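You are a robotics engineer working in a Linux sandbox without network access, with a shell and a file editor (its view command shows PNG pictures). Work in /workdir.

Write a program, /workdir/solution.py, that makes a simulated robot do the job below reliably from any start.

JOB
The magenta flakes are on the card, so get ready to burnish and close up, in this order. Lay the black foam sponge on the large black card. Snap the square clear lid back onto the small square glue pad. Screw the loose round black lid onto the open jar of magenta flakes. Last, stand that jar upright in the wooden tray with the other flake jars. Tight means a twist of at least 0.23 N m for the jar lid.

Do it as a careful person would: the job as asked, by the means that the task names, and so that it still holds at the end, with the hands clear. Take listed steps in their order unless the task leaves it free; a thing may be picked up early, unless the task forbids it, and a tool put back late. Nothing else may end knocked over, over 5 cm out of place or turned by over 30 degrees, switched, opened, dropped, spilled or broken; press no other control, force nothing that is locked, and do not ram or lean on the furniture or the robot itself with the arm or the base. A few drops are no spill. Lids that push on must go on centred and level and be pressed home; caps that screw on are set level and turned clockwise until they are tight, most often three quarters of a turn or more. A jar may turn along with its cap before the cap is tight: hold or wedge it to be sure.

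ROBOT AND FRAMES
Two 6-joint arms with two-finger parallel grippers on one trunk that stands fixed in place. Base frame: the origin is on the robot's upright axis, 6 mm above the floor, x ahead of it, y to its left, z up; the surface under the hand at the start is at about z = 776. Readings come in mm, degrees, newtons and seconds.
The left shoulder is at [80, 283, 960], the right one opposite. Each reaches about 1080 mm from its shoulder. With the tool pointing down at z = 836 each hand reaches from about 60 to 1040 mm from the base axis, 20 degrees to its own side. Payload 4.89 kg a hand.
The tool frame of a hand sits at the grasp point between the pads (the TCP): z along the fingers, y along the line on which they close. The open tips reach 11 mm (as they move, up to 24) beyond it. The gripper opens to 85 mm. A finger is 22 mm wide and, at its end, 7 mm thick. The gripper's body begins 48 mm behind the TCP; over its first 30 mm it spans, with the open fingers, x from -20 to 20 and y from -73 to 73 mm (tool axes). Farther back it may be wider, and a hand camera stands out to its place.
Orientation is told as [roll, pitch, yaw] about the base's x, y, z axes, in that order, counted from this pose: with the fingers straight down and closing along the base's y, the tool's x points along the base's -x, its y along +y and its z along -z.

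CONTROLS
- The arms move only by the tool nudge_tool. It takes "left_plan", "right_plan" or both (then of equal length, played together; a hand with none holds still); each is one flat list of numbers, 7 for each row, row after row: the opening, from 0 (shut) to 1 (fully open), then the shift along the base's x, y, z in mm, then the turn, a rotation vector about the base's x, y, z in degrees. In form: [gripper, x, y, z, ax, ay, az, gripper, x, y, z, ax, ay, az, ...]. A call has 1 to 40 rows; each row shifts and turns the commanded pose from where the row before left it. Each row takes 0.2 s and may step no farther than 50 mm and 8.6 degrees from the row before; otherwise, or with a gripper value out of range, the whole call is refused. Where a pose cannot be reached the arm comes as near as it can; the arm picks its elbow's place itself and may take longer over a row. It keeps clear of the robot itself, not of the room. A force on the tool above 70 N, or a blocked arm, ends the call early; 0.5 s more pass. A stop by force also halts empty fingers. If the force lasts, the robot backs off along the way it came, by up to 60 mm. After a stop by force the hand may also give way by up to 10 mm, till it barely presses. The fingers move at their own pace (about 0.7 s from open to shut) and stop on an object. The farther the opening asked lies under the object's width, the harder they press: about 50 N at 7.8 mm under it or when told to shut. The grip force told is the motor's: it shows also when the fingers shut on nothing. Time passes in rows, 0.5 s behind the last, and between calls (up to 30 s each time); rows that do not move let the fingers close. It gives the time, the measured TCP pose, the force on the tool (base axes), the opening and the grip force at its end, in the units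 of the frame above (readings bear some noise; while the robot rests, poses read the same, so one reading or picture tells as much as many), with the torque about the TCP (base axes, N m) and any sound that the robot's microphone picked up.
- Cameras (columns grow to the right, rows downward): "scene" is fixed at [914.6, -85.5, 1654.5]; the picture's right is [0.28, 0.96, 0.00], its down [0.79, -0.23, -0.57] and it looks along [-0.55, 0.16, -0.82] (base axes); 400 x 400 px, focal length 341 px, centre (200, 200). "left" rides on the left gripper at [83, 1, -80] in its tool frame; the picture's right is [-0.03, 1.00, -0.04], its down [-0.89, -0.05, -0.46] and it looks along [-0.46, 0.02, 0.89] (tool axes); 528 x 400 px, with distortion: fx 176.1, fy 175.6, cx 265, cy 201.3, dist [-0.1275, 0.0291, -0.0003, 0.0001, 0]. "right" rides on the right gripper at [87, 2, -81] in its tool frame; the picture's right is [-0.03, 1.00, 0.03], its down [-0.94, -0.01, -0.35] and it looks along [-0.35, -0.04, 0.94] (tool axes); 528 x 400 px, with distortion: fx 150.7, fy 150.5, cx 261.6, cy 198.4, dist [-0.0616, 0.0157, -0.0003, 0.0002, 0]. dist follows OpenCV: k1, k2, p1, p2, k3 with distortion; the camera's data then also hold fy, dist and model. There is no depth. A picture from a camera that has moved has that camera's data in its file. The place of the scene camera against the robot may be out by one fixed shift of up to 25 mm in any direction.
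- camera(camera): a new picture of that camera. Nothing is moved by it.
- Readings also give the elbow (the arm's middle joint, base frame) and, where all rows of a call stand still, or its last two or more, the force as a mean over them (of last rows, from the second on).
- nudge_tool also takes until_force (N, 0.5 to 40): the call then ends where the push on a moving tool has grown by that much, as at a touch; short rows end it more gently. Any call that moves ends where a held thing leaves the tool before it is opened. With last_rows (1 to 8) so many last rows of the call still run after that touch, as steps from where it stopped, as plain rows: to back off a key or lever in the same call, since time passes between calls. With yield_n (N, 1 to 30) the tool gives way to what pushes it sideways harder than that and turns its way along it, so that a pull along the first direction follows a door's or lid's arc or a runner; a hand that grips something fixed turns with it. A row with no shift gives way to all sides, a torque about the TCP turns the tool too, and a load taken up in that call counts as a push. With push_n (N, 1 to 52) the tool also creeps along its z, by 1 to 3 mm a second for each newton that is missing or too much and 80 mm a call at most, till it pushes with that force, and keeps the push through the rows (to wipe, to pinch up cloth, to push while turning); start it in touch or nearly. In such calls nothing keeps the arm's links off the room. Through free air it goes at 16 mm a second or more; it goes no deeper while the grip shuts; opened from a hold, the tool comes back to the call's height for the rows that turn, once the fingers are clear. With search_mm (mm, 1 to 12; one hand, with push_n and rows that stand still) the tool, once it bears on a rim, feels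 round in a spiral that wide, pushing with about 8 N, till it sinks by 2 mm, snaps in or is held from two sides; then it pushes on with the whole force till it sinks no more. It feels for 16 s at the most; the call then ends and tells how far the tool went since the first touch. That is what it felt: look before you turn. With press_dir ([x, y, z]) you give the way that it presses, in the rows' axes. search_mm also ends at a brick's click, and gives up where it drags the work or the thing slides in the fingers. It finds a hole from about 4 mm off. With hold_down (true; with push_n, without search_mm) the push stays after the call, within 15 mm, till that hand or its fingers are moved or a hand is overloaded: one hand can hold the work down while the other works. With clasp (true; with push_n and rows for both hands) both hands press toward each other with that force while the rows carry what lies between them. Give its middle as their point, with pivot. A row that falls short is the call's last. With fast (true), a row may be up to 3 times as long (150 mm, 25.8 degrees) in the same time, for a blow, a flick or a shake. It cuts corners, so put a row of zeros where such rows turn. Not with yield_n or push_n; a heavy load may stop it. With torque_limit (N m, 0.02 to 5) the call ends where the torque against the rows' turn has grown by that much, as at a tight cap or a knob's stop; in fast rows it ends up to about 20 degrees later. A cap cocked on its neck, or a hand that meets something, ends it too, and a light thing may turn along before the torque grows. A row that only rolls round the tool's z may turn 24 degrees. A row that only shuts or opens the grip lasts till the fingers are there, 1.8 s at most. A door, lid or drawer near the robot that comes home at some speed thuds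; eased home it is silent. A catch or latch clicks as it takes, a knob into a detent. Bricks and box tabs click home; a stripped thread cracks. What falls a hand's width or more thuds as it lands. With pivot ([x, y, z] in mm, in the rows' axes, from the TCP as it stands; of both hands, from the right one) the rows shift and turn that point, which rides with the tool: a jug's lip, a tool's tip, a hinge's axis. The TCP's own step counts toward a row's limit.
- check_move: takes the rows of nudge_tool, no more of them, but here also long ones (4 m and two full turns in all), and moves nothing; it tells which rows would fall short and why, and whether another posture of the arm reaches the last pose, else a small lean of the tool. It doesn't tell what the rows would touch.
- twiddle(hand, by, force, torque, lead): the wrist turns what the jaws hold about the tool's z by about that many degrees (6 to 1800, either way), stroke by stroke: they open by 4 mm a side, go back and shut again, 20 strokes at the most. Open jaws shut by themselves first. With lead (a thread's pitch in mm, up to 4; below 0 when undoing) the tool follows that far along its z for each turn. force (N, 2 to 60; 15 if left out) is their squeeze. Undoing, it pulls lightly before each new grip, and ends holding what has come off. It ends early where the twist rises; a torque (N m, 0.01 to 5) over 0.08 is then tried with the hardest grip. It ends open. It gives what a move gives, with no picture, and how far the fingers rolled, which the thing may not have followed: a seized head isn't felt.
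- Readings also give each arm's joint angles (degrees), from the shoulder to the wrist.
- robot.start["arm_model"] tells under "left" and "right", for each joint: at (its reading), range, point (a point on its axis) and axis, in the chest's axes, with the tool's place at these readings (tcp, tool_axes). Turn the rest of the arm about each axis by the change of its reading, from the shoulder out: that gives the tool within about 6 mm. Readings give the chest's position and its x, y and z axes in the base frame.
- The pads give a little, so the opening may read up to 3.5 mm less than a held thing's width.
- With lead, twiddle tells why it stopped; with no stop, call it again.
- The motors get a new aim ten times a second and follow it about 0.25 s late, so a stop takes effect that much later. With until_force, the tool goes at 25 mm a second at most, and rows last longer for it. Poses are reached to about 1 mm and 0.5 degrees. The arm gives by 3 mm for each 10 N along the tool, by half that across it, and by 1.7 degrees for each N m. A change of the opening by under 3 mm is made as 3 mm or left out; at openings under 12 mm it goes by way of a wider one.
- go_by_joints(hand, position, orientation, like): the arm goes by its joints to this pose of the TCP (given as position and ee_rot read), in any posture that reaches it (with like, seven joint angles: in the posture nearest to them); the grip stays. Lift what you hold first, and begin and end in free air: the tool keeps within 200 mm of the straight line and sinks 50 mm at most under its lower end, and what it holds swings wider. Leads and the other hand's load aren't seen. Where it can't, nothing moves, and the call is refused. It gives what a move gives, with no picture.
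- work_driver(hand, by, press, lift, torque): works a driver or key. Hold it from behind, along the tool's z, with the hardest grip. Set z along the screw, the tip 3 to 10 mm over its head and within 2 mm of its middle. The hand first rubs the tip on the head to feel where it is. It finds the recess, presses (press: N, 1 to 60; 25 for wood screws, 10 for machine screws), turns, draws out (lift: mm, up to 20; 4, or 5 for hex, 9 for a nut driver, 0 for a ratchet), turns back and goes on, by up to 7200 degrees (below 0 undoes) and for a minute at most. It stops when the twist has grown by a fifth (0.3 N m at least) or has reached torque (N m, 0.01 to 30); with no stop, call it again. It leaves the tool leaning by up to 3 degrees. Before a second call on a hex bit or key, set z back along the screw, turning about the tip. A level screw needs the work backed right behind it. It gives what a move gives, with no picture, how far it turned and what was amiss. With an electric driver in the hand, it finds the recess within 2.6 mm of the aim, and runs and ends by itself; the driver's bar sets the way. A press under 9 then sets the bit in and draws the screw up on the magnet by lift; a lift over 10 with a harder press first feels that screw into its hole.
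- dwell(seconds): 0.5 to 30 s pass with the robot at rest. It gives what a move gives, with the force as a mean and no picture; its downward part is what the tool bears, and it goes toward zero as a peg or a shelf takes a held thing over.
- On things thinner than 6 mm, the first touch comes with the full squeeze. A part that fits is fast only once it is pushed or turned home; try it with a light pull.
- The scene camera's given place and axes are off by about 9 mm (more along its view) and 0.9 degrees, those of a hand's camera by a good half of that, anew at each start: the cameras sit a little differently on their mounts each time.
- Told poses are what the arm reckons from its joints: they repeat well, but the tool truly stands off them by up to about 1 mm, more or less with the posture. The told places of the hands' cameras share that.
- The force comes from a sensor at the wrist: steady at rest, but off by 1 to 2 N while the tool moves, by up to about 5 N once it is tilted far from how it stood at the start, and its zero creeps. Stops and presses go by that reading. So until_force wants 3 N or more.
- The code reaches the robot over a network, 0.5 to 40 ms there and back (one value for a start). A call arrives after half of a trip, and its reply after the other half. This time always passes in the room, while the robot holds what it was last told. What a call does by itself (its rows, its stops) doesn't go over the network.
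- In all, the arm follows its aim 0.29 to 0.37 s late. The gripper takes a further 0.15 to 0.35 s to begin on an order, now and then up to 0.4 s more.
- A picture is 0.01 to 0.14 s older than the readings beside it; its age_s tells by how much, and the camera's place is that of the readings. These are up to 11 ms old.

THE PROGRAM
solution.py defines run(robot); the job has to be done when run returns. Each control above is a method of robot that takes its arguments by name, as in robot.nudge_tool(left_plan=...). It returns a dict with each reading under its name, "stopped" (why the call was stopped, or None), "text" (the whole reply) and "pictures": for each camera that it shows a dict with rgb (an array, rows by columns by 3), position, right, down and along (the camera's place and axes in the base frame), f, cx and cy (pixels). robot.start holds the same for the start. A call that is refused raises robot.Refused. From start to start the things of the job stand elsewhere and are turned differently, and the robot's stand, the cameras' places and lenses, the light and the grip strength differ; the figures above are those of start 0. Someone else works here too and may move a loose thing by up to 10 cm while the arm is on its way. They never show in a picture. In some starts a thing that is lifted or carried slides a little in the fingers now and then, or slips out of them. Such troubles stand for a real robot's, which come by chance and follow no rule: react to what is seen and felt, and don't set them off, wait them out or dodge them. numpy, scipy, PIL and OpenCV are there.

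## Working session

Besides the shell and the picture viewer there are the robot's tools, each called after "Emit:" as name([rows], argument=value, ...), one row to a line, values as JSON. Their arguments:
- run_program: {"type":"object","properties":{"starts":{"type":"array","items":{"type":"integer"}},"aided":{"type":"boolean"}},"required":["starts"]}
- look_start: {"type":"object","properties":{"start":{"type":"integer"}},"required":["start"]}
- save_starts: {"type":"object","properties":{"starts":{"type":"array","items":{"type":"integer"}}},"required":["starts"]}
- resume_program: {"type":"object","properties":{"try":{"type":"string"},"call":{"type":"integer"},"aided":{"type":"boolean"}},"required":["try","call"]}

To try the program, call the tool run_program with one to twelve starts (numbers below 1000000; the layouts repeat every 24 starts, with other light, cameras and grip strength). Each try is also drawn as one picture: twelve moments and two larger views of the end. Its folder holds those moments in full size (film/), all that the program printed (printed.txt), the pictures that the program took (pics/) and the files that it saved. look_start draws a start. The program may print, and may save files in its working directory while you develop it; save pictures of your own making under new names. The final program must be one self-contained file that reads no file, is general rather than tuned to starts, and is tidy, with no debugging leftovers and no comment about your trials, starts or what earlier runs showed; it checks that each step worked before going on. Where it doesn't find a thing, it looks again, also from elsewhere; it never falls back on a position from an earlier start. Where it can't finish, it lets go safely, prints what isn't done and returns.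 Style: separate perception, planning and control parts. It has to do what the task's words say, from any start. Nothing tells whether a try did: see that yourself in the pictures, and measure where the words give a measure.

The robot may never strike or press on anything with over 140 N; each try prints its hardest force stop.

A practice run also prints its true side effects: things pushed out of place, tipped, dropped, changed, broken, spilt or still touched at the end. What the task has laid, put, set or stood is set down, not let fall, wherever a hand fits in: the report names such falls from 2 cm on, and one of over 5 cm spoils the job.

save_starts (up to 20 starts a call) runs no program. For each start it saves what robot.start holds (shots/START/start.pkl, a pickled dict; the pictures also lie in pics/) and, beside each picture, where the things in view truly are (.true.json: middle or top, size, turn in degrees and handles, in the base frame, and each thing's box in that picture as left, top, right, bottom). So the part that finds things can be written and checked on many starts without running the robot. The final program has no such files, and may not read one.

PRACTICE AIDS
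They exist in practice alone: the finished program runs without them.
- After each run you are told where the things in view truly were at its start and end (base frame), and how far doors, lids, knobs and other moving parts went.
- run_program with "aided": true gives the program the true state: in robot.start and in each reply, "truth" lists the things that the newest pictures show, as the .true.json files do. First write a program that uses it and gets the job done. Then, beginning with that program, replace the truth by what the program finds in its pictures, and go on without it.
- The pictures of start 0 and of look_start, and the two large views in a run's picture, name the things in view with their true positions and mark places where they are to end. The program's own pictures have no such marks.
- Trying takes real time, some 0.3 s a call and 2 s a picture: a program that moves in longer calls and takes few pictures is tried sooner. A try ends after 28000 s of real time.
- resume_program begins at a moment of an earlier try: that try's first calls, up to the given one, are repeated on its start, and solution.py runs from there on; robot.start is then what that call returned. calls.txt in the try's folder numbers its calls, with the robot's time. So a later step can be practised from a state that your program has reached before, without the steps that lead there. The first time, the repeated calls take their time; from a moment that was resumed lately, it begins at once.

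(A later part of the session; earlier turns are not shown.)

View /workdir/dbg/a.png

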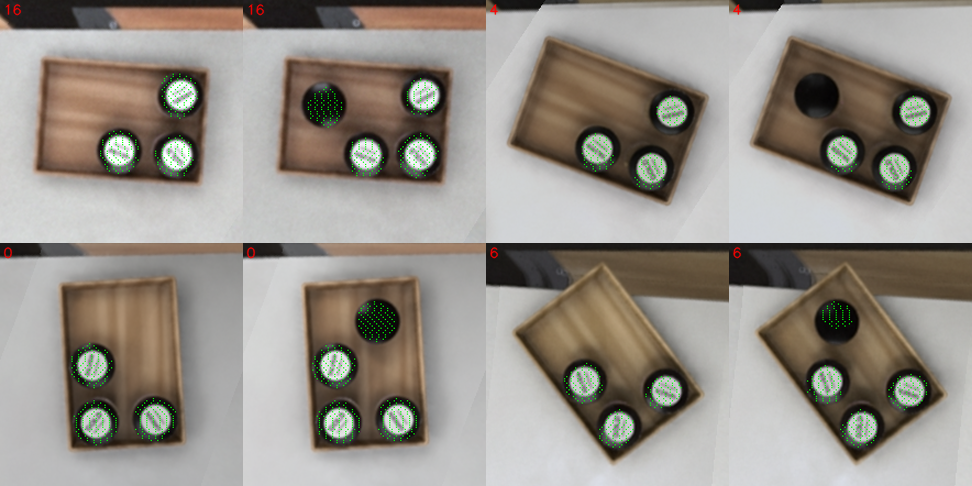

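```bash
cd /workdir && ls && wc -l src/*.py && cat dev/build.sh && cat src/00_head.py src/10_view.py
```

```text
dbg
dev
pics
runs
shots
solution.py
src
start0
   94 src/00_head.py
  146 src/10_view.py
  307 src/20_find.py
  157 src/30_plan.py
  182 src/40_control.py
  453 src/50_job.py
 1339 total
#!/bin/bash
cd /workdir; cat src/*.py > solution.py
for f in "$@"; do cat dev/$f.py >> solution.py; done
python -c "import solution" && wc -l solution.py
"""Close up a gilding job: sponge on the card, lid on the glue pad, lid on the jar, jar in the tray.

Lengths are in mm, angles in degrees, forces in N and twists in N m, all in the base frame.
The parts, in order: geometry, perception, planning, control and the job itself.
"""
from contextlib import suppress
from copy import copy
from dataclasses import dataclass, field, replace
from itertools import combinations

import cv2
import numpy as np
from scipy import ndimage, optimize
from scipy.spatial import KDTree
from scipy.spatial.transform import Rotation

# ======================================================================================
# Geometry
# ======================================================================================

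AHEAD = np.array([1.0, 0.0, 0.0])
UP = np.array([0.0, 0.0, 1.0])
FINGERS_DOWN = np.diag([-1.0, 1.0, -1.0])
FULL_OPENING = 85.0
FINGER_WIDTH = 22.0


def turned(axis, angle):
    return Rotation.from_rotvec(np.asarray(axis, float) * angle, degrees=True).as_matrix()


def direction(angle):
    return np.array([np.cos(np.radians(angle)), np.sin(np.radians(angle))])


def bearing(vector):
    return float(np.degrees(np.arctan2(vector[1], vector[0])))


def wrap(angle, period=360.0):
    return (angle + period / 2) % period - period / 2


def distance(a, b):
    return float(np.linalg.norm(np.asarray(a)[:2] - np.asarray(b)[:2]))


def at_height(place, z):
    return np.array([place[0], place[1], z], float)


def box_corners(xs, ys, zs):
    return np.array([[x, y, z] for x in xs for y in ys for z in zs], float)


def tip_reach(opening):
    """How far the fingertips stand out beyond the TCP: they swing on a parallel linkage."""
    return float(np.sqrt(57.15 ** 2 - (opening / 2 - 4.9) ** 2) - 32.1)


@dataclass(frozen=True)
class Pose:
    """A tool pose: fingers down, turned by the yaw, then tipped by the lean (a rotation vector).

    The camera rides behind the yaw's direction, and the fingers close across it.
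    """
    position: np.ndarray
    yaw: float
    lean: np.ndarray = field(default_factory=lambda: np.zeros(3))

    @property
    def axes(self):
        return turned(self.lean, 1) @ turned(UP, self.yaw) @ FINGERS_DOWN

    @property
    def z(self):
        return float(self.position[2])

    def at(self, z):
        return replace(self, position=at_height(self.position, z))

    def shifted(self, shift):
        return replace(self, position=self.position + shift)

    def rolled(self, angle):
        return replace(self, yaw=self.yaw + angle)

    def by_tips(self, opening):
        """The pose that has the fingertips where this one has the TCP."""
        return self.shifted(-tip_reach(opening) * self.axes[:, 2])

    def toward(self, other, share):
        return Pose(self.position + share * (other.position - self.position),
                    self.yaw + share * (other.yaw - self.yaw), self.lean + share * (other.lean - self.lean))


# ======================================================================================
# Perception: pictures and their cameras
# ======================================================================================

def blur(image, sigma):
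    return cv2.GaussianBlur(np.asarray(image, np.float32), (0, 0), sigma)


def masked_blur(image, mask, sigma):
    return blur(image * mask, sigma) / np.maximum(blur(mask, sigma), 1e-3)


def correlate(image, kernel):
    return cv2.filter2D(np.asarray(image, np.float32), -1, kernel, borderType=cv2.BORDER_CONSTANT)


def morph(mask, operation, radius):
    disc = cv2.getStructuringElement(cv2.MORPH_ELLIPSE, (2 * radius + 1, 2 * radius + 1))
    return cv2.morphologyEx(mask.astype(np.uint8), operation, disc) > 0


def sample(image, cells):
    return ndimage.map_coordinates(image, cells.T, order=1, mode="nearest")


@dataclass
class Camera:
    """What is learnt of a hand's camera: its mount error (shift and turn in its own axes) and its white."""
    mount: np.ndarray = field(default_factory=lambda: np.zeros(6))
    white: np.ndarray = field(default_factory=lambda: np.full(3, 200, np.float32))


class View:
    """One picture from a hand's camera, with the pixels that the gripper leaves free."""

    def __init__(self, picture, camera, pose, opening):
        self.camera, self.pose = camera, pose
        self.rgb = np.asarray(picture["rgb"], np.float32)
        self.told_position = np.asarray(picture["position"], float)
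        self.told_axes = np.array([picture[name] for name in ("right", "down", "along")], float).T
        self.focal = np.array([picture["f"], picture.get("fy", picture["f"])], float)
        self.centre = np.array([picture["cx"], picture["cy"]], float) - 0.5
        self.dist = np.asarray(picture.get("dist", np.zeros(5)), float)
        self.free = np.zeros(self.rgb.shape[:2], np.uint8)
        self.free[2:-2, 2:-2] = 1
        self._hide_gripper(opening, margin=1.5 if camera.mount.any() else 7.0)

    @property
    def position(self):
        return self.told_position + self.told_axes @ self.camera.mount[:3]

    @property
    def axes(self):
        return self.told_axes @ turned(self.camera.mount[3:], 1)

    def _hide_gripper(self, opening, margin):
        tip, inner = tip_reach(opening) + margin, opening / 2 - margin
        half = FINGER_WIDTH / 2 + margin
        finger = np.vstack([box_corners((-half, half), (inner, inner + 8 + 2 * margin), (tip,)),
                            box_corners((-half, half), (inner, inner + 17 + 2 * margin), (tip - 40,))])
        links = np.vstack([box_corners((-half - 9, half + 9), (inner, inner + 30 + 2 * margin), (tip - 36,)),
                           box_corners((-half - 9, half + 9), (4 - margin, 74 + margin), (-62, -110))])
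        body = box_corners((-half - 27, half + 27), (0, 45), (-60, -110))
        for part in (finger, links, body):
            for side in (-1, 1):
                pixels = self.project(self.pose.position + (part * [1, side, 1]) @ self.pose.axes.T)
                cv2.fillConvexPoly(self.free, cv2.convexHull(np.round(pixels).astype(np.int32)), 0)

    def project(self, points):
        local = (np.asarray(points, float) - self.position) @ self.axes
        depth = np.maximum(local[..., 2], 0.3 * np.hypot(local[..., 0], local[..., 1]) + 1e-6)
        x, y = local[..., 0] / depth, local[..., 1] / depth
        k1, k2, p1, p2, k3 = self.dist
        r2 = np.minimum(x * x + y * y, 1.5 * np.sum((self.centre / self.focal) ** 2))
        gain = 1 + r2 * (k1 + r2 * (k2 + r2 * k3))
        bent = np.stack([x * gain + 2 * p1 * x * y + p2 * (r2 + 2 * x * x),
                         y * gain + 2 * p2 * x * y + p1 * (r2 + 2 * y * y)], -1)
        return bent * self.focal + self.centre

    def shows(self, pixels):
        height, width = self.free.shape
        columns = np.clip(np.round(pixels[..., 0]), 0, width - 1).astype(int)
        rows = np.clip(np.round(pixels[..., 1]), 0, height - 1).astype(int)
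        return self.free[rows, columns] > 0


class TopView:
    """A view redrawn on a level plane; rows run along x and columns along y."""

    def __init__(self, view, centre, half, z, step, slant=62.0):
        offsets = np.arange(-half, half + step / 2, step)
        x, y = np.meshgrid(centre[0] + offsets, centre[1] + offsets, indexing="ij")
        self.points = np.stack([x, y, np.full_like(x, z)], -1)
        self.pixels = view.project(self.points).astype(np.float32)
        eye = view.position
        self.aside = np.hypot(x - eye[0], y - eye[1]) / (eye[2] - z)
        self.valid = view.shows(self.pixels) & (self.aside < np.tan(np.radians(slant)))
        self.colour = self.redraw(view.rgb) / view.camera.white

    def redraw(self, image):
        return cv2.remap(image, self.pixels[..., 0], self.pixels[..., 1], cv2.INTER_LINEAR,
                         borderMode=cv2.BORDER_REPLICATE)


def calibrate(camera, views, centre, z):
    """Set the camera's mount error so that its views of the mat agree. Returns how well: a correlation."""
    spread = np.array([6, 6, 8, 0.8, 0.8, 0.8])
    agreement = 0.0
    for sigma, step in [(12, 4)] * 5 + [(6, 3)] * 5 + [(3, 2)] * 4 + [(1.5, 1)] * 3 + [(0.9, 1)] * 4:
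        layers = [_pattern_and_slopes(view, centre, z, sigma, step) for view in views]
        rows, errors, likeness = [], [], []
        for (first, first_slopes, first_valid), (second, second_slopes, second_valid) in combinations(layers, 2):
            both = first_valid & second_valid
            if both.sum() > 100:
                errors.append(first[both] - second[both])
                rows.append(first_slopes[both] - second_slopes[both])
                likeness.append(np.corrcoef(first[both], second[both])[0, 1])
        if not rows:
            return 0.0
        rows, errors = np.concatenate(rows), np.concatenate(errors)
        noise = 1.5 * errors.std() + 1e-6
        weighted = rows / (noise ** 2 + errors ** 2)[:, None] * (step / sigma) ** 2 / 20
        camera.mount = camera.mount - np.linalg.solve(weighted.T @ rows + np.diag(spread ** -2.0),
                                                      weighted.T @ errors + camera.mount / spread ** 2)
        agreement = float(np.median(likeness))
    return agreement


def _pattern_and_slopes(view, centre, z, sigma, step):
    """The band-passed pattern of the plane and how it changes with each number of the mount."""
    top = TopView(view, centre, 150, z, step, slant=56)
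    grey = np.log(view.rgb @ np.array([0.45, 0.45, 0.1], np.float32) + 20)
    grey = top.redraw(blur(grey, 0.5 * step) if step > 1 else grey)
    pattern = masked_blur(grey, top.valid, sigma / step) - masked_blur(grey, top.valid, 2.5 * sigma / step)
    pattern /= np.sqrt(masked_blur(pattern ** 2, top.valid, 5 * sigma / step) + (0.012 * sigma) ** 2)
    along_x, along_y = np.gradient(pattern)
    (ux, uy), (vx, vy) = np.gradient(top.pixels[..., 0]), np.gradient(top.pixels[..., 1])
    area = ux * vy - uy * vx + 1e-9
    per_pixel = np.stack([along_x * vy - along_y * vx, along_y * ux - along_x * uy], -1) / area[..., None]
    trial, slopes = copy(view), []
    for change in 0.1 * np.eye(6):
        trial.camera = replace(view.camera, mount=view.camera.mount + change)
        slopes.append(((trial.project(top.points) - top.pixels) * per_pixel).sum(-1) / 0.1)
    return pattern, np.stack(slopes, -1), morph(top.valid, cv2.MORPH_ERODE, int(1.5 * sigma / step) + 1)
```

```bash
cd /workdir && cat src/20_find.py
```

```text
# ======================================================================================
# Perception: colours, measured against the pale table
# ======================================================================================

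def ramp(value, no, yes):
    return np.clip((value - no) / (yes - no), 0, 1)


def white_level(views, z):
    """The colour that the table has for one camera."""
    tops = [TopView(view, view.position, 250, z, step=5, slant=50) for view in views]
    colours = np.concatenate([top.redraw(view.rgb)[top.valid] for view, top in zip(views, tops)])
    level = colours.min(1)
    return np.median(colours[level > 0.8 * np.percentile(level, 93)], axis=0)


def brightness(colour):
    return np.log(colour.max(-1) + 0.06)


def greyness(colour):
    return np.log(colour.mean(-1) + 0.06)


def greenness(colour):
    return np.log(colour[..., 1] + 0.15)


def blueness(colour):
    return np.log(colour[..., 2] + 0.1)


def warmth(colour):
    return 2 * np.log((colour[..., 0] + 0.06) / (colour[..., 2] + 0.06))


def is_black(colour):
    return ramp(colour.max(-1), 0.3, 0.15)


def is_dark_grey(colour):
    return ramp(colour.max(-1), 0.62, 0.5) * ramp(np.ptp(colour, axis=-1), 0.2, 0.1)


def is_foam(colour):
    return ramp(colour.max(-1), 0.4, 0.28) * ramp(colour.min(-1) / (colour.max(-1) + 0.02), 0.45, 0.7)


def is_pale(colour):
    return ramp(colour.min(-1), 0.35, 0.5) * ramp(colour.min(-1) / (colour.max(-1) + 1e-3), 0.65, 0.8)


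def is_magenta(colour):
    return ramp((np.minimum(colour[..., 0], colour[..., 2]) + 0.05) / (colour[..., 1] + 0.05), 1.2, 1.8)


def is_wood(colour):
    return ramp((colour[..., :2].min(-1) + 0.05) / (colour[..., 2] + 0.05), 1.05, 1.2)


def is_lit(colour):
    return ramp(colour.max(-1), 0.1, 0.2)


# ======================================================================================
# Perception: finding things by their outlines
# ======================================================================================

@dataclass(frozen=True)
class Kind:
    """How a thing looks from above: a rounded rectangle, dark in its shades, with `face` true inside.

    With a rim only a band of that width is dark. The rim of a clear thing may be dark or bright.
    """
    name: str
    length: float
    width: float
    corner: float
    height: float
    outline_height: float
    shades: tuple
    face: object
    sure: float
    cover: float = 0.7
    rim: float = 0.0
    clear: bool = False

    @property
    def contrast(self):
        return 0.015 if self.clear else 0.25

    @property
    def period(self):
        return 180.0 if self.length > self.width else 90.0

    @property
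    def round(self):
        return 2 * self.corner >= self.length

    @property
    def radius(self):
        return float(np.hypot(self.length / 2 - self.corner, self.width / 2 - self.corner) + self.corner)


CARD = Kind("black card", 286, 216, 1, 3, 3, (brightness,), is_dark_grey, sure=0.6)
TRAY = Kind("wooden tray", 161, 110, 2, 19, 15, (blueness,), is_wood, sure=0.6, cover=0.3)
SPONGE = Kind("sponge", 49, 17, 1, 28, 22, (brightness,), is_foam, sure=0.65)
GLUE_PAD = Kind("glue pad", 34, 34, 4, 19, 8, (brightness,), is_pale, sure=0.65, rim=3.0)
PAD_LID = Kind("clear lid", 34.5, 34.5, 4, 13, 10, (greyness, warmth), is_lit, sure=0.4, rim=1.0, clear=True)
JAR_LID = Kind("black lid", 42, 42, 21, 11, 6, (brightness,), is_black, sure=0.8)
OPEN_JAR = Kind("open jar", 36, 36, 18, 32, 22, (greenness,), is_magenta, sure=0.8)
SHUT_JAR = Kind("shut jar", 42, 42, 21, 32, 25, (brightness,), is_black, sure=0.8)


@dataclass(frozen=True)
class Thing:
    kind: Kind
    place: np.ndarray
    yaw: float = 0.0
    scale: float = 1.0
    score: float = 0.0

    @property
    def size(self):
        return self.scale * np.array([self.kind.length, self.kind.width])

    def gap(self, places):
        """How far places lie outside the outline; below zero inside it."""
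        corner = self.scale * self.kind.corner
        local = (np.asarray(places)[..., :2] - self.place) @ turned(UP, self.yaw)[:2, :2]
        over = np.abs(local) - (self.size / 2 - corner)
        return np.linalg.norm(np.maximum(over, 0), axis=-1) + np.minimum(over.max(-1), 0) - corner


def outline(kind):
    """Evenly spread points on a kind's outline about the origin, and their outward normals."""
    spacing = (kind.length + kind.width) / 60
    points, normals = [], []
    for side in range(4):
        out, forward = direction(90 * side), direction(90 * side + 90)
        across, along = np.roll([kind.length / 2 - kind.corner, kind.width / 2 - kind.corner], side)
        for shift in np.linspace(-along, along, int(2 * along / spacing), endpoint=False):
            normals.append(out)
            points.append(out * across + forward * shift)
        for angle in np.linspace(0, 90, int(np.pi / 2 * kind.corner / spacing), endpoint=False):
            normals.append(direction(90 * side + angle))
            points.append(out * across + forward * along)
    return np.array(points) + kind.corner * np.array(normals), np.array(normals)


def blend(views, centre, half, z, step, feature, trim=0):
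    """A feature of the colours on a level plane, each cell taken from the views most nearly above it."""
    total, weights = 0.0, 1e-12
    for view in views:
        top = TopView(view, centre, half, z, step, slant=55)
        aside = np.linalg.norm(top.points[..., :2] - view.position[:2], axis=-1) / (view.position[2] - z)
        weight = (morph(top.valid, cv2.MORPH_ERODE, trim) * np.exp(-6 * aside ** 2))[..., None]
        total = total + weight * np.atleast_3d(feature(top.colour))
        weights = weights + weight
    return np.asarray(total / weights, np.float32), top.points[..., :2]


def peaks(scores, places, apart, count):
    """The cells of the highest scores that lie so far apart."""
    scores = scores.copy()
    for _ in range(count):
        cell = np.unravel_index(scores.argmax(), scores.shape)
        if scores[cell] <= 0:
            return
        yield cell
        scores[np.linalg.norm(places - places[cell], axis=-1) < apart] = 0


def _match(views, kind, shade, centre, half, table):
    """How well edge directions and face agree with a kind at each yaw and place."""
    sigma = max(1.2, 0.55 * kind.rim) if kind.rim else max(3.0, kind.width / 30)
    step = sigma / 1.2

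    def edges_and_face(colour):
        slope = np.stack(np.gradient(blur(shade(colour), sigma / step), step), -1)
        slope /= np.sqrt((slope ** 2).sum(-1, keepdims=True) + (0.2 * kind.contrast / sigma) ** 2)
        return np.dstack([slope, kind.face(colour)])

    layers, places = blend(views, centre, half + kind.radius + 3 * sigma, table + kind.outline_height, step,
                           edges_and_face, trim=2)
    reach = int((kind.radius + 3 * sigma) / step)
    cells = np.stack(np.mgrid[-reach:reach + 1, -reach:reach + 1], -1) * step
    turns = 1 if kind.round else int(np.radians(kind.period) * kind.radius / (1.5 * sigma))
    yaws, scores = np.arange(turns) * kind.period / turns, []
    for yaw in yaws:
        off = Thing(kind, np.zeros(2), yaw).gap(cells) + kind.rim / 2
        profile = np.exp(-0.5 * (off / sigma) ** 2) * (off if kind.rim else 1)
        turn = turned(UP, yaw)[:2, :2]
        normals, slopes = np.stack(np.gradient(off, step), -1) @ turn, layers[..., :2] @ turn
        ends, sides = (correlate(slopes[..., i], profile * normals[..., i])
                       / np.sum(np.abs(profile) * normals[..., i] ** 2) for i in range(2))
        inside = off < -kind.rim / 2 - 0.12 * kind.width
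        cover = correlate(layers[..., 2], inside / inside.sum())
        edge = np.sign(sides) * np.sqrt(np.maximum(ends * sides, 0))
        scores.append(edge * ramp(cover, 0.3 * kind.cover, kind.cover))
    return np.array(scores), yaws, places


def search(views, kind, centre, half, table, count):
    """The likeliest places of one kind of thing in a square about the centre, the best first."""
    if kind.clear:
        matches = [_match([view], kind, shade, centre, half, table) for view in views for shade in kind.shades]
        scores = np.sqrt(np.mean([match[0] ** 2 for match in matches], axis=0))
        _, yaws, places = matches[0]
    else:
        scores, yaws, places = _match(views, kind, kind.shades[0], centre, half, table)
    best = scores.max(0) * (np.abs(places - np.asarray(centre)[:2]).max(-1) <= half)
    return [Thing(kind, places[cell], yaws[scores[:, cell[0], cell[1]].argmax()], score=float(best[cell]))
            for cell in peaks(best, places, 1.5 * kind.radius, count)]


def faint_spots(views, centre, half, table, count):
    """Places where the bare table shows faint fine detail, as a clear thing with print on it does."""
    step = 2.0

    def detail(colour):
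        grey = greyness(colour)
        bare = morph((is_pale(blur(colour, 0.7)) > 0.7) & (grey - blur(grey, 4) > -0.2), cv2.MORPH_ERODE, 5)
        band = blur(grey, 0.8) - masked_blur(grey, bare, 2.5)
        band = np.clip(band - masked_blur(band, bare, 4), -0.025, 0.025)
        bare = morph(bare, cv2.MORPH_ERODE, 3)
        return np.dstack([band * bare, bare])

    layers, places = blend(views, centre, half, table + PAD_LID.height, step, detail, trim=6)
    energy, bare = layers[..., 0] ** 2, layers[..., 1]
    around = masked_blur(energy, bare > 0.5, 70 / step) + 0.002 ** 2
    scores = np.sqrt(blur(energy, 11 / step) / around) * (blur(bare, 15 / step) > 0.6)
    return [Thing(PAD_LID, places[cell], score=float(scores[cell])) for cell in peaks(scores, places, 50, count)]


def fit(views, thing, table):
    """Lay a thing's outline exactly on its edges."""
    kind = thing.kind
    sigma = 0.9 if kind.width < 50 else 1.5
    step = sigma / 2
    tops = [TopView(view, thing.place, 1.1 * kind.radius + 15, table + kind.outline_height, step) for view in views]
    shades = [(shade(top.colour), top.valid) for top in tops for shade in kind.shades]
    points, normals = outline(kind)

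    def edges(state, images, reach):
        turn = turned(UP, np.degrees(state[2] / kind.radius))[:2, :2]
        ring = state[:2] - tops[0].points[0, 0, :2] + state[3] / kind.radius * points @ turn.T
        taps = [(reach, 0.5), (-kind.rim / 2, -1), (-kind.rim - reach, 0.5)] if kind.rim else [(reach, 1), (-reach, -1)]
        return np.array([sum(gain * sample(image, (ring + offset * normals @ turn.T) / step)
                             for offset, gain in taps) for image in images]) / kind.contrast

    def cost(state, images, reach):
        strengths = np.tanh(edges(state, images, reach) / 3).mean(1)
        return 2 * (state[3] / kind.radius - 1) ** 2 - np.sqrt(np.mean(strengths ** 2))

    state = np.array([*thing.place, np.radians(thing.yaw) * kind.radius, thing.scale * kind.radius])
    for reach in (2.2 * sigma, 1.3 * sigma):
        images = [masked_blur(shade, valid, 0.6 * reach / step) for shade, valid in shades]
        options = {"initial_simplex": state + 0.5 * reach * np.eye(5, 4), "xatol": 0.02, "fatol": 1e-4}
        state = optimize.minimize(cost, state, (images, reach), "Nelder-Mead", options=options).x
    return Thing(kind, state[:2], wrap(np.degrees(state[2] / kind.radius), kind.period),
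                 state[3] / kind.radius, thing.score)


# ======================================================================================
# Perception: the state of the bench
# ======================================================================================

def map_surface(views, centre, half, table, things):
    """Places well inside the bare table, and places on the table or mat where some other thing stands."""
    step = 3.0
    layers, places = blend(views, centre, half, table, step,
                           lambda colour: np.dstack([is_pale(colour), is_magenta(colour) > 0]))
    flat = layers.sum(-1) > 0.4
    for thing in things:
        flat |= thing.gap(places) < 10 + thing.kind.height
    clutter = morph(ndimage.binary_fill_holes(flat) & ~flat, cv2.MORPH_OPEN, 3)
    return places[ndimage.distance_transform_edt(layers[..., 0] > 0.6) * step > 45], places[clutter]


def is_in_place(views, thing, table):
    found = search(views, thing.kind, thing.place, 30, table, count=1)
    return bool(found) and found[0].score > 0.3 and distance(found[0].place, thing.place) < 6


def lies_on_card(views, thing, table):
    card, places = blend(views, thing.place, 70, table + CARD.height, 2.0, is_dark_grey)
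    return card[np.abs(thing.gap(places) - 15) < 5].mean() > 0.7


def tray_contents(views, tray, table):
    """The places in the tray where something stands."""
    wood, places = blend(views, tray.place, TRAY.radius + 10, table + SHUT_JAR.height, 2.0, is_wood)
    return places[morph((wood[..., 0] < 0.3) & (tray.gap(places) < -3), cv2.MORPH_OPEN, 5)]


def is_bare_wood(views, place, table):
    wood, places = blend(views, place, SHUT_JAR.radius, table + TRAY.outline_height, 2.0, is_wood)
    return wood[Thing(SHUT_JAR, place).gap(places) < 0].mean() > 0.8


def holds_shut_jar(views, tray, table):
    """Whether a plain black lid shows in the tray; the other jars' lids bear white labels."""
    found = search(views, SHUT_JAR, tray.place, TRAY.radius, table, count=1)
    return bool(found) and found[0].score > 0.7 and tray.gap(found[0].place) < 4 - SHUT_JAR.radius
```

```bash
cd /workdir && cat src/30_plan.py src/40_control.py
```

```text
# ======================================================================================
# Planning
# ======================================================================================

NOMINAL_TABLE = 776.0
BENCH_CENTRE, BENCH_HALF = (640.0, 0.0), 530.0
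ROBOT_FRONT = 215.0
SURVEY_HEIGHT = 200.0
CARRY_HEIGHT = 39.0
CLUTTER_HEIGHT = 48.0
WRIST_LENGTH = 242.0
LEAST_SPAN, MOST_SPAN = 282.0, 885.0
TWIST_LEAN = 30.0


def nearest(places, points):
    return KDTree(points).query(places)[0] if len(points) else np.full(len(places), 1e3)


@dataclass
class Bench:
    """What is known of the table: its height, the things of the job, bare places and other things' places."""
    table: float = NOMINAL_TABLE
    things: dict = field(default_factory=dict)
    bare: np.ndarray = field(default_factory=lambda: np.empty((0, 2)))
    clutter: np.ndarray = field(default_factory=lambda: np.empty((0, 2)))

    def note(self, thing):
        self.things[thing.kind] = thing

    def others(self, *kinds):
        return [thing for kind, thing in self.things.items() if kind not in (CARD, *kinds)]

    def room(self, places, *ignored):
        """How far each place is from anything that stands on the table."""
        return np.min([nearest(places, self.clutter)] + [thing.gap(places) for thing in self.others(*ignored)], 0)

    def free_place(self, wish, *ignored):
        """A place on the bare table near the wish, in easy reach and with room for a hand round it."""
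        places = self.bare[(self.bare[:, 0] > 330) & (np.abs(self.bare[:, 1]) < 300)]
        if len(places) == 0:
            places = box_corners(range(340, 480, 10), range(-290, 300, 10), [0])[:, :2]
        cramped = np.maximum(55 - self.room(places, *ignored), 0)
        return places[np.argmin(np.linalg.norm(places - np.asarray(wish)[:2], axis=1) + 20 * cramped)]

    def carry_level(self, start, end):
        """How high a carried thing's foot has to be on a straight way: no higher than it needs."""
        way = np.linspace(start[:2], end[:2], 60)
        return self.table + (CLUTTER_HEIGHT + 6 if nearest(way, self.clutter).min() < 35 else CARRY_HEIGHT)


@dataclass(frozen=True)
class Reach:
    """Where an arm's first axis stands and how far its wrist is set off sideways; the poses that suit it."""
    base: np.ndarray
    offset: float

    @property
    def side(self):
        return float(np.sign(self.base[1]))

    def span(self, place):
        return distance(place, self.base)

    def outward(self, place):
        return bearing(np.asarray(place)[:2] - self.base)

    def heading(self, place):
        """The yaw at which the wrist is in the middle of its range."""
        return self.outward(place) - np.degrees(np.arcsin(np.clip(self.offset / self.span(place), -1, 1)))

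    def covers(self, place):
        return place[0] > ROBOT_FRONT and self.span(place) < MOST_SPAN + 0.6 * WRIST_LENGTH

    def yaws(self, place, yaw, period):
        """The yaws within the wrist's range that grip alike, the easiest first."""
        heading = self.heading(place)
        offsets = wrap(yaw - heading + np.arange(0, 360, period))
        return [heading + offset for offset in sorted(offsets, key=abs) if abs(offset) < 140]

    def within(self, pose):
        """The nearest pose that is neither too far out nor too close in."""
        span = self.span(pose.position)
        change = np.clip(span, np.interp(pose.z, [800, 850, 980], [275, 242, 222]), MOST_SPAN) - span
        return pose.shifted(change * at_height(direction(self.outward(pose.position)), 0))

    def leaned(self, pose):
        """Tip the fingers as far as it takes to keep the wrist in reach, about their closing line if that helps."""
        outward = self.outward(pose.position)
        way = outward + np.clip(pose.yaw - outward, -50, 50)
        axis = at_height(direction(way - 90 if self.span(pose.position) > LEAST_SPAN else way + 90), 0)
        for angle in range(0, 46):
            pose = replace(pose, lean=angle * axis)
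            if LEAST_SPAN <= self.span(pose.position - WRIST_LENGTH * pose.axes[:, 2]) <= MOST_SPAN:
                break
        return pose

    def rest_pose(self):
        return Pose(np.array([430, 480 * self.side, NOMINAL_TABLE + SURVEY_HEIGHT]), 0.0)

    def survey_poses(self):
        places = [(340, 390), (340, 130), (510, 130), (680, 130), (860, 130), (850, 330), (680, 390), (510, 390)]
        return [Pose(np.array([x, y * self.side, NOMINAL_TABLE + SURVEY_HEIGHT]), 0.0) for x, y in places]

    def calibration_place(self, card):
        """Just inside the card's near corner on this arm's side, where the mat's grid and the edges show."""
        yaw = wrap(card.yaw - 90, 180)
        inset = card.size / 2 - 35
        return card.place - inset[1] * direction(yaw) + self.side * inset[0] * direction(yaw + 90)

    def calibration_poses(self, place, z):
        stations = [((0, 0, 80), -100), ((50, 0, 80), 0), ((20, -50 * self.side, 130), 0), ((0, 0, 80), 100)]
        return [self.within(Pose(at_height(place, z) + shift, self.heading(place) + yaw)) for shift, yaw in stations]


def look_down_pose(sample_view, thing, table, yaw, z):
    """The pose from which the camera looks straight down on a thing, or as nearly as its lens allows."""
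    pose = sample_view.pose
    eye = turned(UP, -pose.yaw) @ (sample_view.position - pose.position)
    depth = z + eye[2] - table - thing.kind.height
    behind = np.arange(-depth / 2, depth, 2.0)
    line = sample_view.position - depth * UP - np.outer(behind, at_height(direction(pose.yaw), 0))
    seen_behind = behind[sample_view.shows(sample_view.project(line))].max()
    ahead = max(thing.kind.radius + 14 - seen_behind, 0)
    return Pose(at_height(thing.place, z) - turned(UP, yaw) @ [eye[0] + ahead, eye[1], 0], yaw)


def finger_places(place, yaw, opening):
    span = opening / 2 + np.array([0, 5, 10])
    corners = box_corners(np.linspace(-0.5, 0.5, 4) * FINGER_WIDTH, [*span, *-span], [0])
    return place + (corners @ turned(UP, yaw).T)[:, :2]


def roomiest_first(yaws, place, opening, room):
    """Order the yaws by the room that they leave round the fingers; enough room is as good as more."""
    return sorted(yaws, key=lambda yaw: -min(room(finger_places(place, yaw, opening)).min(), 12))


def tray_pose(reach, tray, contents, table):
    """Where the fingertips stand the jar: as far as can be from walls and contents. Also the room there."""
    offsets = np.arange(-TRAY.radius, TRAY.radius, 1.5)
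    places = tray.place + box_corners(offsets, offsets, [0])[:, :2]
    room = np.minimum(-tray.gap(places) - 4, nearest(places, contents))
    place = places[room.argmax()]
    yaws = reach.outward(place) + np.array([0, 15, -15, 30, -30, 45, -45])
    yaw = roomiest_first(yaws, place, SHUT_JAR.width, lambda fingers: nearest(fingers, contents) + 8)[0]
    return reach.leaned(Pose(at_height(place, table + SHUT_JAR.outline_height), yaw)), room.max()


def twist_poses(place, table):
    """Poses for the hand on the lid and for the hand on the jar; the jar leans away to let that one in."""
    waist = at_height(place, table + 50)
    on_lid = Pose(waist, -40.0, -TWIST_LEAN * AHEAD)
    on_jar = Pose(waist, -90.0, (90 - TWIST_LEAN) * AHEAD)
    return on_lid.shifted(-39 * on_lid.axes[:, 2]), on_jar.shifted(-13 * on_jar.axes[:, 2])


# ======================================================================================
# Control
# ======================================================================================

MOST_ROWS = 40
QUICK, STEADY, GENTLE = 45.0, 20.0, 2.0


class Trouble(Exception):
    """A step went otherwise than planned; it may be tried again."""


class Link:
    """The robot, its latest readings and the sounds that it has heard."""

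    def __init__(self, robot):
        self.robot, self.reading, self.heard = robot, robot.start, ""

    def call(self, control, **arguments):
        try:
            return getattr(self.robot, control)(**arguments)
        except self.robot.Refused as refusal:
            raise Trouble(f"the robot refused ({refusal})") from refusal

    def nudge(self, **arguments):
        self.reading = self.call("nudge_tool", **arguments)
        self.heard += str(self.reading.get("heard", ""))
        return self.reading["stopped"]


@dataclass(frozen=True)
class Load:
    """What a hand holds, the pose it was taken in, how far its foot is under the TCP, and how the grip read."""
    kind: Kind
    grip: Pose
    drop: float
    width: float
    squeeze: float


def rows_along(poses, pace, turn_pace):
    """The rows of shifts and turns that lead evenly from each pose to the next."""
    path = [poses[0]]
    for start, goal in zip(poses, poses[1:]):
        turn = abs(goal.yaw - start.yaw) + np.linalg.norm(goal.lean - start.lean)
        count = int(max(np.linalg.norm(goal.position - start.position) / pace, turn / turn_pace)) + 1
        path += [start.toward(goal, (row + 1) / count) for row in range(count)]
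    return [[*(after.position - before.position),
             *Rotation.from_matrix(after.axes @ before.axes.T).as_rotvec(degrees=True)]
            for before, after in zip(path, path[1:])]


class Arm:
    """One arm with its hand and camera. All moves start from the measured pose."""

    def __init__(self, link, name):
        self.link, self.name = link, name
        model = link.reading["arm_model"][name]
        base = np.array(model["point"][0])
        self.reach = Reach((base + link.reading["chest position"])[:2], (model["tcp"] - base) @ model["axis"][1])
        self.camera = Camera()
        self.sample_view = None
        self.asked_opening = FULL_OPENING
        self.load = None

    def _read(self, key):
        return np.asarray(self.link.reading[f"{self.name}_{key}"], float)

    @property
    def pose(self):
        position = self._read("position")
        turn = Rotation.from_euler("xyz", self._read("ee_rot"), degrees=True).as_matrix()
        swing = np.cross(UP, turn[:, 2])
        sine = np.linalg.norm(swing) + 1e-12
        lean = swing / sine * np.degrees(np.arctan2(sine, turn[2, 2]))
        heading = self.reach.heading(position)
        return Pose(position, heading + wrap(bearing(turned(lean, -1) @ turn[:, 0]) - heading), lean)

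    @property
    def opening(self):
        return float(self._read("width"))

    @property
    def tips(self):
        """The point midway between the fingertips."""
        return self.pose.position + tip_reach(self.opening) * self.pose.axes[:, 2]

    @property
    def lowest(self):
        """The height of the fingers' lowest edge."""
        return float(self.tips[2] - np.abs(self.pose.axes[2, :2]) @ [FINGER_WIDTH, self.opening] / 2)

    @property
    def foot(self):
        """The height of the foot of what is held."""
        return self.pose.z - self.load.drop

    @property
    def squeeze(self):
        return float(self._read("grasp_force"))

    @property
    def push(self):
        return float(self._read("contact_force")[2])

    @property
    def twist(self):
        """The torque that resists a clockwise turn about the fingers' direction."""
        return float(-self._read("torque") @ self.pose.axes[:, 2])

    def holds(self):
        load = self.load
        return load is not None and self.opening > load.width - 2.5 and self.squeeze > 0.3 * load.squeeze

    def look(self):
        picture = self.link.call("camera", camera=self.name)["pictures"][self.name]
        return View(picture, self.camera, self.pose, self.opening)

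    def _plan(self, rows):
        grip = self.asked_opening / FULL_OPENING
        return {f"{self.name}_plan": [float(number) for row in rows for number in (grip, *row)]}

    def _play(self, rows, **options):
        """Play rows and let the hand settle. Returns why it stopped early, if it did."""
        rows = rows + [np.zeros(6)] * 2
        for first in range(0, len(rows), MOST_ROWS):
            stopped = self.link.nudge(**self._plan(rows[first:first + MOST_ROWS]), **options)
            if self.load and not self.holds():
                raise Trouble(f"the {self.load.kind.name} has slipped out of the fingers")
            if stopped:
                return stopped
        return None

    def can_follow(self, poses):
        rows = rows_along([self.pose, *poses], 150, 45)
        return "every row is in reach" in self.link.call("check_move", **self._plan(rows))["text"]

    def go(self, goal, pace=QUICK, turn_pace=8.0, **options):
        return self._play(rows_along([self.pose, goal], pace, turn_pace), **options)

    def move(self, goal, pace=QUICK, within=2.0):
        """Move through free air and make sure of arriving."""
        for tries_left in (2, 1, 0):
            miss = np.linalg.norm(goal.position - self.pose.position) + 40 * np.abs(goal.axes - self.pose.axes).max()
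            if miss < (within if tries_left else 4):
                return
            if not tries_left or self.go(goal, pace):
                raise Trouble(f"the {self.name} hand did not get to its place")

    def feel(self, shift, force=4.0, pace=GENTLE):
        """Move slowly until something resists with this force. Returns whether something did."""
        return bool(self.go(self.pose.shifted(shift), pace, until_force=force))

    def press(self, force):
        self.go(self.pose, push_n=force)

    def ease_off(self):
        """Take the push away without lifting."""
        for _ in range(4):
            if self.push > 4:
                self.go(self.pose.shifted((self.push - 1) / 3 * UP), GENTLE)

    def open_to(self, opening):
        self.asked_opening = float(np.clip(opening, 0, FULL_OPENING))
        self._play([])

    def take(self, kind, foot):
        self.load = Load(kind, self.pose, self.pose.z - foot, self.opening, self.squeeze)

    def let_go(self, gap=10.0):
        self.load = None
        self.open_to(self.opening + gap)

    def regrip(self, pose):
        """Open round what is held, turn the wrist back to this pose and grip again."""
        load, asked = self.load, self.asked_opening
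        self.let_go()
        self.move(pose, within=0.8)
        self.load = load
        self.open_to(asked)
```

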